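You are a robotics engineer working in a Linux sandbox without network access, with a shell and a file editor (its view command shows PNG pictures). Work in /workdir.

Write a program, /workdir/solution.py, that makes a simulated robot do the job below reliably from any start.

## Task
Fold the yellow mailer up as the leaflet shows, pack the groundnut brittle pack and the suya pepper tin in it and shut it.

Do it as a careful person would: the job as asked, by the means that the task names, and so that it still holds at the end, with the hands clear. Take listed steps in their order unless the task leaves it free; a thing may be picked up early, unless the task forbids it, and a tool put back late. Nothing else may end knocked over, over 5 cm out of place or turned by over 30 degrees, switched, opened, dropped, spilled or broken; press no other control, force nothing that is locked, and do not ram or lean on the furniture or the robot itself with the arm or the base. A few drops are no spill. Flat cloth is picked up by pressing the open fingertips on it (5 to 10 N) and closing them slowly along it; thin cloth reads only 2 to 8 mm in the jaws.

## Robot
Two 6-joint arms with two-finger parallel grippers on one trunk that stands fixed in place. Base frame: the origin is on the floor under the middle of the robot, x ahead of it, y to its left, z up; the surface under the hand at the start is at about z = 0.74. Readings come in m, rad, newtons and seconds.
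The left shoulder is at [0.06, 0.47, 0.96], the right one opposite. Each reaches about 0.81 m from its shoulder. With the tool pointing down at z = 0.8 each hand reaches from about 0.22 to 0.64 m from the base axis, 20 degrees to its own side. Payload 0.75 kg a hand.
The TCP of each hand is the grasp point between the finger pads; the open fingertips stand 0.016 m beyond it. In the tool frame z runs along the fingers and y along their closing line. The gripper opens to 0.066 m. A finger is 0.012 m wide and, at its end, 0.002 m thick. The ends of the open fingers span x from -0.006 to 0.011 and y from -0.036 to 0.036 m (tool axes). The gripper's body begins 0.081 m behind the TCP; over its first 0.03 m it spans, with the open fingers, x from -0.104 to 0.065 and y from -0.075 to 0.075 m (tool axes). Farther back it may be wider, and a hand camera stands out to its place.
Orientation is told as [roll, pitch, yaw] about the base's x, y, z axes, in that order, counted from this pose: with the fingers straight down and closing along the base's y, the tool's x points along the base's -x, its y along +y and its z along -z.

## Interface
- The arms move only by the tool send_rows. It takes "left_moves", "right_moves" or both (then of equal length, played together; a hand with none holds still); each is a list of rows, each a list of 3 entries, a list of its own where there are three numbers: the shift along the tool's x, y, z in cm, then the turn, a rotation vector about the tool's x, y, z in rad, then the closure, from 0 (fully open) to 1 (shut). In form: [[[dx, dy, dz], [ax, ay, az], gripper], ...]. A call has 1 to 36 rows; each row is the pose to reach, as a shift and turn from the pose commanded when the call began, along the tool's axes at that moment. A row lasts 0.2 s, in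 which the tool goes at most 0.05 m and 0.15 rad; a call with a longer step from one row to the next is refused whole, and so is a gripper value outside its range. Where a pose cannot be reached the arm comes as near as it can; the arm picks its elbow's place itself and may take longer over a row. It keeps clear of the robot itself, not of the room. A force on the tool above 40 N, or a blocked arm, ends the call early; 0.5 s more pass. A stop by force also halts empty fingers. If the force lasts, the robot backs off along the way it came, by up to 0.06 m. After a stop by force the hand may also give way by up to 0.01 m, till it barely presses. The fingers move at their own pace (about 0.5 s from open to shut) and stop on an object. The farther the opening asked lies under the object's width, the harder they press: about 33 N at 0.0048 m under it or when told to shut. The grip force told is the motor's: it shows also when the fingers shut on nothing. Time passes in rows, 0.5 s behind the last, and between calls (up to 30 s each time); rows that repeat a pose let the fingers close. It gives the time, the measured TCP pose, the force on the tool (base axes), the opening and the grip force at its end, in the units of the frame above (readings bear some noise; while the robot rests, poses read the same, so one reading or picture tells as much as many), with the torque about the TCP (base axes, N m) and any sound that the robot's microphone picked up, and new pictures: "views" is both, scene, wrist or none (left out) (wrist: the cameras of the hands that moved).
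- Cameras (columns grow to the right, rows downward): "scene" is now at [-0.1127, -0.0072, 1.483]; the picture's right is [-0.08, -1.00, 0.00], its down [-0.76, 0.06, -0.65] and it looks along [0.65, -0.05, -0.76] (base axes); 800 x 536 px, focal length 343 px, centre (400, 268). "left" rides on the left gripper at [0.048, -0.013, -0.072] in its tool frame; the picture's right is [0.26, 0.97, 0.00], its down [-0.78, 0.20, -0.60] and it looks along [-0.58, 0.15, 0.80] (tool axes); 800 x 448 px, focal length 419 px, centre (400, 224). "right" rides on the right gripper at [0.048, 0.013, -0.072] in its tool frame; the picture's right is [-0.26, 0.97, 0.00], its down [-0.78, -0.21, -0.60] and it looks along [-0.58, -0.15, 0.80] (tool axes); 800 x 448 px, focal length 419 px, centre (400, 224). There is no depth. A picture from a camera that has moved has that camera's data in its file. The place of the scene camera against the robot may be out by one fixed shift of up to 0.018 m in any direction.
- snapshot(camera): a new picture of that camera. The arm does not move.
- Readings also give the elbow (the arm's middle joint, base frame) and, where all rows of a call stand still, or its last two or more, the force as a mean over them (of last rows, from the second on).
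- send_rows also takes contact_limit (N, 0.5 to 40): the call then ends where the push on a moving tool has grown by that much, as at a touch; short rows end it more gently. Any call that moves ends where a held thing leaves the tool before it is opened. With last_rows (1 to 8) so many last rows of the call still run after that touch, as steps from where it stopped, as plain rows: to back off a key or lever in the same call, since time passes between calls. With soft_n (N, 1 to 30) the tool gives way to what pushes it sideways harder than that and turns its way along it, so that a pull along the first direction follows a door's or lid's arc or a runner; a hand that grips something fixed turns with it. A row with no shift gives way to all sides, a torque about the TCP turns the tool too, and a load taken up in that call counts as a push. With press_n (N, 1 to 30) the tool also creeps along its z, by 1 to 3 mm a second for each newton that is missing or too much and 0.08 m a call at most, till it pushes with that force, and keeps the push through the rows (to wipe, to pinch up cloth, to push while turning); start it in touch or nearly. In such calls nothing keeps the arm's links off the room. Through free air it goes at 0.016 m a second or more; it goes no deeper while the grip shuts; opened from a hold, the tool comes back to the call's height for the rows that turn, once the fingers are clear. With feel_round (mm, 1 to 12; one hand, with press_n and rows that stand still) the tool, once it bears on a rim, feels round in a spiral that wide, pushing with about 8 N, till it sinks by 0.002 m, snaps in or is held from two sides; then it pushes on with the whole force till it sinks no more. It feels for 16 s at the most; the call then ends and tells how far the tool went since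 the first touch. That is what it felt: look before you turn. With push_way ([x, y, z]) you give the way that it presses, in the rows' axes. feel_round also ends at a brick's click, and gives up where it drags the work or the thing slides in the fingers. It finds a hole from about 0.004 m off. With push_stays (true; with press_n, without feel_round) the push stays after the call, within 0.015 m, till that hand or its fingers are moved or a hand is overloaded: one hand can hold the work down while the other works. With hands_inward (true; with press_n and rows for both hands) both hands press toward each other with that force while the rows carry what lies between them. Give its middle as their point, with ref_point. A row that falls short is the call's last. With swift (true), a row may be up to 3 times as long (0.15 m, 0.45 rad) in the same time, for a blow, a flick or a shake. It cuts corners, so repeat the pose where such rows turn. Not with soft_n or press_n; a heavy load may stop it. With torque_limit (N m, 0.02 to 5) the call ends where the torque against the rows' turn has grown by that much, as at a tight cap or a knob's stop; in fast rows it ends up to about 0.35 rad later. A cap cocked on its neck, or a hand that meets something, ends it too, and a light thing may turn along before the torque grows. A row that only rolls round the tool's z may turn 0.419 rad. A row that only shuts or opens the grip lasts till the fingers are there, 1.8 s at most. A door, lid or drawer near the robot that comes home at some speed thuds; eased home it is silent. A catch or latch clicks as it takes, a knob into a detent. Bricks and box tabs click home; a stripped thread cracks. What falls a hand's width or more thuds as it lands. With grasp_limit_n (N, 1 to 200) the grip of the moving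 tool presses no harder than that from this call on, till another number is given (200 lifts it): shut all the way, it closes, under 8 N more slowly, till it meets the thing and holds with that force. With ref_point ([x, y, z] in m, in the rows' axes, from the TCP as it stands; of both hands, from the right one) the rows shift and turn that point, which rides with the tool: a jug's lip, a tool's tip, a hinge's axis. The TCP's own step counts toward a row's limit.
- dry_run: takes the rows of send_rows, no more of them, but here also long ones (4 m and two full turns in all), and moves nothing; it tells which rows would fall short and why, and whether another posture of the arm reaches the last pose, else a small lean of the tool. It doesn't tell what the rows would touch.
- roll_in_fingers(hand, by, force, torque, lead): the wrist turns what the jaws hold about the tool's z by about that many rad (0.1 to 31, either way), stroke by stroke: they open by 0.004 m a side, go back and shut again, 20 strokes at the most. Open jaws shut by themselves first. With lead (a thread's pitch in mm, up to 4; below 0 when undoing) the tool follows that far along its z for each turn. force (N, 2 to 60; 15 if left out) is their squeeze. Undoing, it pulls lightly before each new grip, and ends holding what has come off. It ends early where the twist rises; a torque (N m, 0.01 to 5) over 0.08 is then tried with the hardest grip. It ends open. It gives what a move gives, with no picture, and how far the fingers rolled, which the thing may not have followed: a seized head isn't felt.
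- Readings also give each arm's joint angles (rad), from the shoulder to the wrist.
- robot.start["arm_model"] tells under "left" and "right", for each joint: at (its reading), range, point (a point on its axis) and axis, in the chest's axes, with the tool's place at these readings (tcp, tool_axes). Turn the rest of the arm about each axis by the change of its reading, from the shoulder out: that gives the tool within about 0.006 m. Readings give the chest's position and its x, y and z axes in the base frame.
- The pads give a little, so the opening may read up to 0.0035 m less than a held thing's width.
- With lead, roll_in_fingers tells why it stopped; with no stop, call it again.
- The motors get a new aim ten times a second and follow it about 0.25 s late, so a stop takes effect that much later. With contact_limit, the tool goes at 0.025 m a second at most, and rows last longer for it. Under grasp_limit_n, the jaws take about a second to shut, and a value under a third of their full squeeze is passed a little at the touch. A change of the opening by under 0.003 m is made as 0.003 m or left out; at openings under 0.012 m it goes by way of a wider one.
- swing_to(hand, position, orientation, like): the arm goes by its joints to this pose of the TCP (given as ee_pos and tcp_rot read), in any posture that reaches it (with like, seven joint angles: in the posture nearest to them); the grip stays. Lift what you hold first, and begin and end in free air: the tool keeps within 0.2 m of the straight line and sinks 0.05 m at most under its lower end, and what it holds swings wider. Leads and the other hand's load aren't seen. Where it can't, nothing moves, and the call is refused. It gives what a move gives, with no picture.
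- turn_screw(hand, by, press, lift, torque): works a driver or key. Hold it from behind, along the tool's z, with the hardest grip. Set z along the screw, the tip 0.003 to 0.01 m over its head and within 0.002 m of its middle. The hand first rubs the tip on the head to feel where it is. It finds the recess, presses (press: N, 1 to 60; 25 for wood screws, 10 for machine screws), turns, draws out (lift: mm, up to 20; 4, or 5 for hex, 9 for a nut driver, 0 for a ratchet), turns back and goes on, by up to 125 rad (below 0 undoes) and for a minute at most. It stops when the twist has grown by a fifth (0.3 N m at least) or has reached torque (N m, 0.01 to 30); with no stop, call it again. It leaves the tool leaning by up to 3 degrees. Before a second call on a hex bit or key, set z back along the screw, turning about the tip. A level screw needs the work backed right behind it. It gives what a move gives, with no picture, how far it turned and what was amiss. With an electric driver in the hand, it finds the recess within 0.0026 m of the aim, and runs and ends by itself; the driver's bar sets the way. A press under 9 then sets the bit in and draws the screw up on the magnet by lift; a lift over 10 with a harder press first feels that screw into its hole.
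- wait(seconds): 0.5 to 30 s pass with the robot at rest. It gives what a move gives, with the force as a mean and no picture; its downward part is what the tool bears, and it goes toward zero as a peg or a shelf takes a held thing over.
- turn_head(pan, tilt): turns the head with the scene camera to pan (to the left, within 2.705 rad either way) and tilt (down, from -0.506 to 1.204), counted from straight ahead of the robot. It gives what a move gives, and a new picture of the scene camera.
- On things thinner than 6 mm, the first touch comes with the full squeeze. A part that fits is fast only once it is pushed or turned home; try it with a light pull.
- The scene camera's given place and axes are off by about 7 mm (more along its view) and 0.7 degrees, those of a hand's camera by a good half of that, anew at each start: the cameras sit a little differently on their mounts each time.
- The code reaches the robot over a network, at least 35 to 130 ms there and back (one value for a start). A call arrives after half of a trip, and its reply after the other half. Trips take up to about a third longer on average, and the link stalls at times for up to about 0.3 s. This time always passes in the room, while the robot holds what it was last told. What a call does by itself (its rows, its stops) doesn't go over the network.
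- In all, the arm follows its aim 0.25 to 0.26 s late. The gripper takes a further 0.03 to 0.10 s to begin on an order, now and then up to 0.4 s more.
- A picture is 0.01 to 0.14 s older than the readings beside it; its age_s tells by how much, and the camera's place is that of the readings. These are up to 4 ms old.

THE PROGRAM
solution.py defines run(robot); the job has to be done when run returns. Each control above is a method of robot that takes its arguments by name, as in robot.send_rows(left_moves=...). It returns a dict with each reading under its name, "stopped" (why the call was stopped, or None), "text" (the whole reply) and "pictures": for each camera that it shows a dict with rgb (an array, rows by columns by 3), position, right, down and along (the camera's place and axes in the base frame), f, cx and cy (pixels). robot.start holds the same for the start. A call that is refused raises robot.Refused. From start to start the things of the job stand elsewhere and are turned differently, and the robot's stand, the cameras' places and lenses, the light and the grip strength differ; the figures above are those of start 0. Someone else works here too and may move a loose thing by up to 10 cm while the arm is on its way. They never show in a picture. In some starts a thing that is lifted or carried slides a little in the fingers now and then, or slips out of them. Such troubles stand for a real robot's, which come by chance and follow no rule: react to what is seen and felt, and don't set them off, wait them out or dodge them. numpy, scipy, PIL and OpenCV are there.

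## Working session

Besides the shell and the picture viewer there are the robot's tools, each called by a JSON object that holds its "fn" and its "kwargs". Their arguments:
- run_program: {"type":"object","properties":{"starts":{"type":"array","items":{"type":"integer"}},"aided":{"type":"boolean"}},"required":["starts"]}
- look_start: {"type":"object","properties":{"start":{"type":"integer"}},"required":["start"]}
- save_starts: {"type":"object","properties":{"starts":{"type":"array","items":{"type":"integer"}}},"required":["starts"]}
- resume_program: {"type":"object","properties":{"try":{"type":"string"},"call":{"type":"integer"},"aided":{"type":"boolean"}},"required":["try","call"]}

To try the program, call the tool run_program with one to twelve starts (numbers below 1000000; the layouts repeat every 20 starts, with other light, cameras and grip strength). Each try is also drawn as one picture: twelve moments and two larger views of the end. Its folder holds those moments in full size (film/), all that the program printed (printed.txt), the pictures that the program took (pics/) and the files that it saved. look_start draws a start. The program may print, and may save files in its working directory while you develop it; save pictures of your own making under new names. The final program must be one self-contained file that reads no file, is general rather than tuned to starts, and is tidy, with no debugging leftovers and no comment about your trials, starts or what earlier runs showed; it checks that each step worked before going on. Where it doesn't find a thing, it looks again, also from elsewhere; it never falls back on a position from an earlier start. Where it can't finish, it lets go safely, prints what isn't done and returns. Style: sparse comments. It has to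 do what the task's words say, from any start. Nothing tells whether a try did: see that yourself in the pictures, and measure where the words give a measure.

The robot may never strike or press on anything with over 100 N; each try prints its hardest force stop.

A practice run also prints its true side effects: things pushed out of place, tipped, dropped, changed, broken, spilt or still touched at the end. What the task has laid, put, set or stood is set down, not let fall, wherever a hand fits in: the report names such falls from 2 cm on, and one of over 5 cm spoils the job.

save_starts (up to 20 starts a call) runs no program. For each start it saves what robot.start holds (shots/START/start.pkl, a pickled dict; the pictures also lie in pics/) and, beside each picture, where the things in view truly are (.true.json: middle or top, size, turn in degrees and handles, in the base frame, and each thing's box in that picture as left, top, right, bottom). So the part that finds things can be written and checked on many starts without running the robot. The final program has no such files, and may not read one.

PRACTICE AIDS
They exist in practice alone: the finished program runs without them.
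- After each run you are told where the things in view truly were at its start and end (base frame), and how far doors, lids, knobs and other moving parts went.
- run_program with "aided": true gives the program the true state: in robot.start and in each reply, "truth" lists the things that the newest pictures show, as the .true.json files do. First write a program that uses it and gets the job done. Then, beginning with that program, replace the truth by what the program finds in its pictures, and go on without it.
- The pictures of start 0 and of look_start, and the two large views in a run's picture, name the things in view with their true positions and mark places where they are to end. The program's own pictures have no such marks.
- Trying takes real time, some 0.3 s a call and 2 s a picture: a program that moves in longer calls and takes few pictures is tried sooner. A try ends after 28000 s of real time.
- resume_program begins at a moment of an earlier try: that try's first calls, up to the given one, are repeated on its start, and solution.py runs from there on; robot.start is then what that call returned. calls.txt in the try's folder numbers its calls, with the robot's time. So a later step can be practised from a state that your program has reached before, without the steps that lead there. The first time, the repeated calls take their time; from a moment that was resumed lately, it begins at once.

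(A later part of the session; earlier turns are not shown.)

```bash
cd /workdir; ls; ls src runs | head -100
```

```text
K.pkl
build.py
cal2.py
core1.py
e1.py
e2.py
e3.py
e4.py
exp.py
fing.py
kin.py
lg
lib.py
m1.png
m2.png
mock.py
mont.py
o1.py
o2.py
old
opt.py
p1.py
pics
rect.py
runs
sh.py
shots
solution.py
src
start0
stiff.py
stiff2.py
t1.py
t2.py
tcal.py
tfit.py
tmpl.pkl
tref.py
tz.py
runs:
002_start0
003_start6
004_start12
004_start17
005_start17
006_start17
007_start12
008_start15
008_start16
009_start2
010_start2
011_start2
012_start2
013_start12
014_start12
015_start12
016_start12
017_start12
018_start12
019_start12
020_start12
021_start12
022_start12
023_start12
024_start12
025_start12
026_start12
027_start12
028_start12
029_start12
030_start12
031_start12
032_start12
033_start12
034_start12
035_start12
036_start12
037_start12
038_start12
039_start12
040_start12
041_start12
042_start12
043_start12
044_start12
045_start12
046_start12

src:
a_core.py
b_vision.py
c_task.py
d_fold.py
dbg.py
```

```bash
cd /workdir; cat src/a_core.py src/dbg.py
```

```text
"""Folds the mailer, packs the tin and the pack, and shuts it. Lengths are in mm, angles in degrees unless said."""
import cv2
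import numpy as np
from scipy.ndimage import map_coordinates
from scipy.optimize import least_squares
from scipy.spatial.transform import Rotation

TABLE = 740.0
CARD = 3.0
JOINTS = [0, 1, 3, 4, 5, 6]
DOWN = np.diag([-1.0, 1.0, -1.0])
X, Y, Z = np.eye(3)


class Failed(Exception):
    pass


def vec(*a):
    return np.array(a, float)


def unit(v):
    return np.asarray(v, float) / np.linalg.norm(v)


def rotm(v):
    return cv2.Rodrigues(np.asarray(v, float))[0]


def rotv(R):
    return Rotation.from_matrix(R).as_rotvec()


def turn(axis, degrees):
    return rotm(np.radians(degrees) * unit(axis))


def sin(degrees):
    return np.sin(np.radians(degrees))


def cos(degrees):
    return np.cos(np.radians(degrees))


def nearest_rotation(M):
    u, _, v = np.linalg.svd(np.array(M, float))
    return u @ v


def axes(z, y):
    """Tool orientation with the fingers along z and their closing line as near to y as that allows."""
    z = unit(z)
    y = unit(y - z * np.dot(y, z))
    return np.column_stack([np.cross(y, z), y, z])


# ---------------------------------------------------------------- arms

TIP = vec(3, 0, 16)
OPEN_WIDTH = 66.0


class Arm:
    """One arm: its kinematics, its calibration and what it was last told."""

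    def __init__(self, name, start):
        model = start["arm_model"][name]
        chest = vec(0, 0, start["chest position"][2]) * 1000
        self.name = name
        self.side = 1 if name == "left" else -1
        self.at = vec(*model["at"])[JOINTS]
        self.limits = np.array(model["range"])[JOINTS]
        self.points = np.array(model["point"])[JOINTS] * 1000 + chest
        self.axes = np.array([unit(a) for a in np.array(model["axis"])[JOINTS]])
        self.tool = vec(*model["tcp"]) * 1000 + chest, nearest_rotation(np.array(model["tool_axes"]).T)
        self.offset = np.zeros(6)
        self.finger = 0
        self.grip = 0.0
        self.lean = np.zeros(6)
        self.read(start)
        self.told, self.q, self.load = self.reading, self.joints, np.zeros(3)
        cam = start["pictures"][name]
        p, R = self.told
        self.mount = (nearest_rotation([cam["right"], cam["down"], cam["along"]]) @ R,
                      R.T @ (vec(*cam["position"]) * 1000 - p))

    def read(self, reply):
        self.joints = vec(*reply[self.name + "_joint angles"])[JOINTS]
        self.reading = (vec(*reply[self.name + "_ee_pos"]) * 1000,
                        Rotation.from_euler("xyz", reply[self.name + "_tcp_rot"]).as_matrix() @ DOWN)
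        self.width = reply[self.name + "_gripper_width"] * 1000

    def give_way(self):
        """After a stop the robot holds the pose that it has got to."""
        self.q, self.lean = self.joints + self.offset, np.zeros(6)
        self.told = self.order(self.q, np.zeros(3))

    def chain(self, q):
        R, t, points, spins = np.eye(3), np.zeros(3), [], []
        for axis, point, angle in zip(self.axes, self.points, q - self.at):
            points.append(R @ point + t)
            spins.append(R @ axis)
            Q = rotm(axis * angle)
            R, t = R @ Q, R @ (point - Q @ point) + t
        return R @ self.tool[0] + t, R @ self.tool[1], np.array(points), np.array(spins)

    def solve(self, p, R, q):
        q = np.array(q, float)
        for _ in range(40):
            p1, R1, points, spins = self.chain(q)
            miss = np.r_[p - p1, 200 * rotv(R @ R1.T)]
            if np.abs(miss).max() < 0.02:
                break
            J = np.r_[np.cross(spins, p1 - points).T, 200 * spins.T]
            step = np.linalg.solve(J.T @ J + np.eye(6), J.T @ miss)
            q += step * min(1, 0.4 / np.abs(step).max())
        return q

    def tip(self, grip=None):
        """The working point in the tool's frame: the tip of one finger, or the middle between both."""
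        return TIP + self.finger * (1 - (self.grip if grip is None else grip)) * OPEN_WIDTH / 2 * Y

    def pose(self, q=None):
        """Where the working point and the tool are at these true joint angles (as measured, if left out)."""
        p, R = self.chain(self.joints + self.offset if q is None else q)[:2]
        return p + R @ self.tip(), R

    @property
    def aim(self):
        return self.pose(self.q)

    def camera(self, joints):
        p, R = self.chain(joints + self.offset)[:2]
        return self.mount[0] @ R.T, p + R @ self.mount[1]

    def order(self, q, load):
        """The pose to command so that the soft joints come to q and press with the given force."""
        p, R, points, spins = self.chain(q)
        lever = lambda j, c: np.cross(spins[j], c - points[j])[2] / 1000
        play = vec(.002, .003 + .025 * abs(lever(1, points[4])), .008, .003, .0035, .003)
        sag = -vec(0, .042 * lever(1, points[4]), .033 * lever(2, points[4]), .05 * lever(3, p), .012 * lever(4, p), 0)
        self.lean = np.clip(self.lean + (q - self.q) / (0.25 * play), -1, 1)
        self.q, self.load = q, load
        torque = np.cross(spins, p + R @ TIP - points) @ load / 1000
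        return self.chain(q - self.offset + play * self.lean - sag + torque / STIFFNESS)[:2]


STIFFNESS = vec(80, 280, 350, 55, 80, 14)


class To:
    """A waypoint; what is left out stays as it was."""

    def __init__(self, p=None, R=None, grip=None, load=None):
        self.values = p, R, grip, load


def within_limits(rows):
    """Splits the steps that are too long for one row. Each arm's list begins with the pose that it has now."""
    out = {arm: [] for arm in rows}
    for i in range(1, min(map(len, rows.values()))):
        steps = {arm: (r[i][0] - r[i - 1][0], rotv(r[i][1] @ r[i - 1][1].T), r[i][2] - r[i - 1][2]) for arm, r in rows.items()}
        count = 1 + int(max(max(np.linalg.norm(shift) / 49.5, np.linalg.norm(spin) / 0.149) for shift, spin, _ in steps.values()))
        for arm, (shift, spin, closing) in steps.items():
            p, R, grip = rows[arm][i - 1]
            out[arm] += [(p + f * shift, rotm(f * spin) @ R, float(np.clip(grip + f * closing, 0, 1)))
                         for f in np.arange(1, count + 1) / count]
    return out


class Rig:
    """Both arms and the calls that move them."""

    def __init__(self, robot):
        self.robot = robot
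        self.left, self.right = self.arms = Arm("left", robot.start), Arm("right", robot.start)
        self.reply = robot.start

    def take(self, reply):
        self.reply = reply
        for arm in self.arms:
            arm.read(reply)
        return reply

    def swing(self, arm, p, R):
        q = arm.solve(p - R @ arm.tip(), R, arm.q)
        told = arm.chain(q - arm.offset)[:2]
        self.take(self.robot.swing_to(hand=arm.name, position=(told[0] / 1000).tolist(),
                                      orientation=Rotation.from_matrix(told[1] @ DOWN).as_euler("xyz").tolist()))
        arm.told, arm.q, arm.lean = told, q, np.zeros(6)
        LOG.note(self, "swing", [arm])  #DBG

    def move(self, paths, step=25.0, swivel=6.5, rest=0, views="none", **options):
        """Leads the arms together through their waypoints. Tells whether they got through without a stop."""
        rows = {arm: [] for arm in paths}
        now = {arm: (*arm.aim, arm.grip, arm.load) for arm in paths}
        for i in range(max(map(len, paths.values()))):
            goal = {arm: tuple(old if new is None else new for old, new in zip(now[arm], path[i].values))
                    if i < len(path) else now[arm] for arm, path in paths.items()}
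            spin = {arm: rotv(goal[arm][1] @ now[arm][1].T) for arm in paths}
            count = 1
            for arm in paths:
                angle = np.linalg.norm(spin[arm])
                way = np.linalg.norm(goal[arm][0] - now[arm][0]) + angle * np.linalg.norm(arm.tip())
                way += abs(goal[arm][2] - now[arm][2]) * 25
                way += np.linalg.norm(goal[arm][3] - now[arm][3]) * 2
                count = max(count, int(np.ceil(max(way / step, np.degrees(angle) / swivel) - 1e-3)))
            for arm in paths:
                for f in np.arange(1, count + 1) / count:
                    p, grip, load = (now[arm][k] + f * (goal[arm][k] - now[arm][k]) for k in (0, 2, 3))
                    R = rotm(spin[arm] * f) @ now[arm][1]
                    q = arm.solve(p - R @ arm.tip(grip), R, arm.q)
                    LOG.reach(arm, q, p - R @ arm.tip(grip), R, grip)  #DBG
                    rows[arm].append((*arm.order(q, load), float(np.clip(grip, 0, 1))))
            now = goal
        rows = within_limits({arm: [(*arm.told, arm.grip)] + rows[arm] + rows[arm][-1:] * rest for arm in paths})
        total = min(map(len, rows.values()))
        for first in range(0, total, 36):
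            moves = {}
            for arm in paths:
                p0, R0 = arm.told
                moves[arm.name + "_moves"] = [[(R0.T @ (p - p0) / 10).tolist(), rotv(R0.T @ R).tolist(), grip]
                                              for p, R, grip in rows[arm][first:first + 36]]
                *arm.told, arm.grip = rows[arm][first:first + 36][-1]
            if first + 36 >= total and views != "none":
                options["views"] = views
            self.take(self.robot.send_rows(**moves, **options))
            if self.reply["stopped"]:
                for arm in self.arms:
                    arm.give_way()
                LOG.note(self, "move", list(paths))  #DBG
                return False
            LOG.note(self, "move", list(paths))  #DBG
            short = [arm for arm in paths if arm.name + " hand out of reach" in self.reply["text"]]
            if short:
                for arm in short:
                    arm.give_way()
                return False
        return True

    def go(self, arm, *waypoints, **options):
        return self.move({arm: waypoints}, **options)


import pickle, base64
SHORT={'front wall':'F','back wall':'B','lid':'lid','tuck flap':'tuck','left front ear':'lfe','right front ear':'rfe','left back ear':'lbe','right back ear':'rbe','left outer wall':'lo','left wall top':'lt','left inner wall':'li','right outer wall':'ro','right wall top':'rt','right inner wall':'ri','left lid wing':'lw','right lid wing':'rw'}
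class Log:
    def __init__(s): s.f=None; s.place=None; s.n=0; s.tag=''; s.T={}; s.last=''; s.warn=set(); s.A=None; s.H={}; s.gap={}; s.lim=8
    def __call__(s,*a):
        if s.f is None: s.f=open('log.txt','w')
        print(*a,file=s.f); s.f.flush()
    def truth(s,r):
        for t in r.get('truth',[]) or []: s.T[t['name']]=t
        T=s.T; o=''
        if 'yellow mailer' in T:
            m=T['yellow mailer']; o+='M(%d %d %d)y%d t%d '%(*[round(v*1000) for v in m['centre']],m['yaw'],m['tilt'])
        for k,v in SHORT.items():
            if 'yellow mailer '+k in T and abs(T["yellow mailer "+k]["now"])>1.5: o+='%s=%.0f '%(v,T['yellow mailer '+k]['now'])
        if o==s.last: return ''
        s.last=o; return '# '+o
    def angles(s): return s.A if s.A is not None else {k[14:]:v['now'] for k,v in s.T.items() if 'now' in v}
    def clear(s,arm,p,R,grip):
        H={k:s.place.local(v@R.T+p) for k,v in hand_points(arm.side,grip).items()}; s.H[arm.name]=H
        for k,v in gaps(H,s.angles()).items(): s.gap[arm.name[0]+':'+k]=min(v,s.gap.get(arm.name[0]+':'+k,99))
        if len(s.H)==2:
            from scipy.spatial import cKDTree
            a,b=[np.vstack(list(h.values()))[::3] for h in s.H.values()]; s.gap['hands']=min(s.gap.get('hands',99),cKDTree(a).query(b,distance_upper_bound=60)[0].min()-15)
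    def reach(s,arm,q,p,R,grip=1.):
        s.grip=grip
        e=np.linalg.norm(arm.chain(q)[0]-p)
        if e>1 or (q<arm.limits[:,0]+.03).any() or (q>arm.limits[:,1]-.05).any() or q[2]<0.3: s.warn.add('REACH %s %.0f %s'%(arm.name,e,np.round(q,1)))
        P=GB@R.T+p
        d=np.hypot(np.maximum(P[:,0]-172,0),np.maximum(P[:,2]-833,0)).min()
        if d<14: s.warn.add('DECK %s %.0f'%(arm.name,d))
        if s.place is not None: s.clear(arm,p,R,s.grip)
        if P[:,2].min()<746: s.warn.add('TABLE %s %.0f'%(arm.name,P[:,2].min()-740))
    def note(s,rig,tag,arms):
        s.n+=1; r=rig.reply; f=lambda v:' '.join('%.0f'%x for x in v)
        t='%d %s '%(s.n,s.tag or tag); s.tag=''
        B=s.place.R if s.place else np.eye(3); c=s.place.origin if s.place else 0
        for a in arms:
            p=a.pose()[0]; t+='|%s p(%s) e(%s) F(%s) w%.0f '%(a.name[0].upper(),f((p-c)@B),f((p-a.aim[0])@B),f(vec(*r[a.name+'_wrist_force'])@B),a.width)
        if r.get('stopped'): t+='STOP '+str(r['stopped'])[:200]
        ex=[l for l in r['text'].split('\n') if not l.startswith(('left_','right_','clock','chest','head','left joints','right joints','stop'))]
        t+=' '.join('%s=%.0f'%(k,v) for k,v in s.gap.items() if v<(2 if 'fing' in k else s.lim)); s.gap={}
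        if s.warn: t+=' '+' '.join({w[:4]:w for w in sorted(s.warn,reverse=True)}.values()); s.warn=set()
        s(t,' '.join(ex)[:200],s.truth(r))
    def true_place(s):
        m=s.T['yellow mailer']; return Place(m['centre'][0]*1000,m['centre'][1]*1000,m['yaw'])
LOG=Log()
GB=np.array([(x,y,z) for xs,ys,zs in (((-24,24),(-75,75),(-81,-112)),((41,63),(-25,25),(-69,-91)),((-104,-60),(-25,25),(-105,-160))) for x in xs for y in ys for z in zs],float)
np.set_printoptions(precision=2,suppress=True,linewidth=200)


class Counted:
    def __init__(s,robot,n=0): s._r=robot; s.n=n; s.start=robot.start; s.Refused=robot.Refused
    def __getattr__(s,k):
        f=getattr(s._r,k)
        def g(**kw):
            r=f(**kw); s.n+=1; LOG.n=s.n-1; return r
        return g
def checkpoint(job,name):
    st={k:v for k,v in job.__dict__.items() if k not in('robot','reply')}
    pickle.dump((job.robot.n,st,LOG.T),open('state_%s.pkl'%name,'wb')); LOG('== checkpoint',name,'call',job.robot.n,'t',job.reply['clock'])
def restore(cls,robot,blob):
    n,st,T=pickle.loads(base64.b64decode(blob)); job=cls.__new__(cls); job.__dict__.update(st); job.robot=Counted(robot,n); job.reply=robot.start; LOG.T=T; LOG.place=job.box
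    return job
import sys,types
def _reg():
    m=types.ModuleType('sol'); sys.modules['sol']=m
    for k,v in list(globals().items()):
        if isinstance(v,type) and k in ('Arm','Place','View','Job','Rig','Mailer','Good'): v.__module__='sol'; setattr(m,k,v)



def _box(x,y,z,st=9):
    g=[np.linspace(a,b,max(2,int(abs(b-a)/st)+1)) for a,b in (x,y,z)]
    P=np.stack(np.meshgrid(*g),-1).reshape(-1,3)
    return P[sum((P[:,i]==g[i][0])|(P[:,i]==g[i][-1]) for i in range(3))>0]
_HP={}
def hand_points(side,grip):
    k=(side,round(grip,1))
    if k not in _HP:
        F=[]
        for z in np.arange(6,-81,-6.):
            f=min(1,(16-z)/65); P=_box((-2-22*f,8+18*f),(6*f,2.2+26*f),(z,z),6)+[0,33*(1-k[1]),0]; F+=[P,P*[1,-1,1]]
        _HP[k]={'fing':np.vstack(F),'rail':_box((-24,24),(-75,75),(-112,-81)),'cam':_box((24,63),(-14*side-11,-14*side+11),(-91,-69)),
                'hous':np.r_[_box((-104,-60),(-25,25),(-160,-105)),_box((-60,-24),(-15,15),(-150,-115))],'wrist':_box((-28,28),(-30,30),(-215,-112),14)}
    return _HP[k]
_SD={}
def gaps(H,angles):
    if not _SD:
        for n,pn in PANELS.items():
            m=np.zeros((700,700),np.uint8); cv2.fillPoly(m,[np.int32(np.round(np.array(pn[3])+[350,250]))],1); _SD[n]=cv2.distanceTransform(1-m,cv2.DIST_L2,5)
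    out={}
    for n,(R,t) in fold(angles).items():
        for k,P in H.items():
            Q=(P-t)@R; ij=np.clip(np.int32(Q[:,:2]+[350.5,250.5]),0,699)
            d=np.hypot(_SD[n][ij[:,1],ij[:,0]],np.maximum(abs(Q[:,2]-1.5)-1.5,0)).min()
            if k!='fing' or d<2 and LOG.A is not None: out[k+'/'+SHORT.get(n,n)]=d
    return out
```

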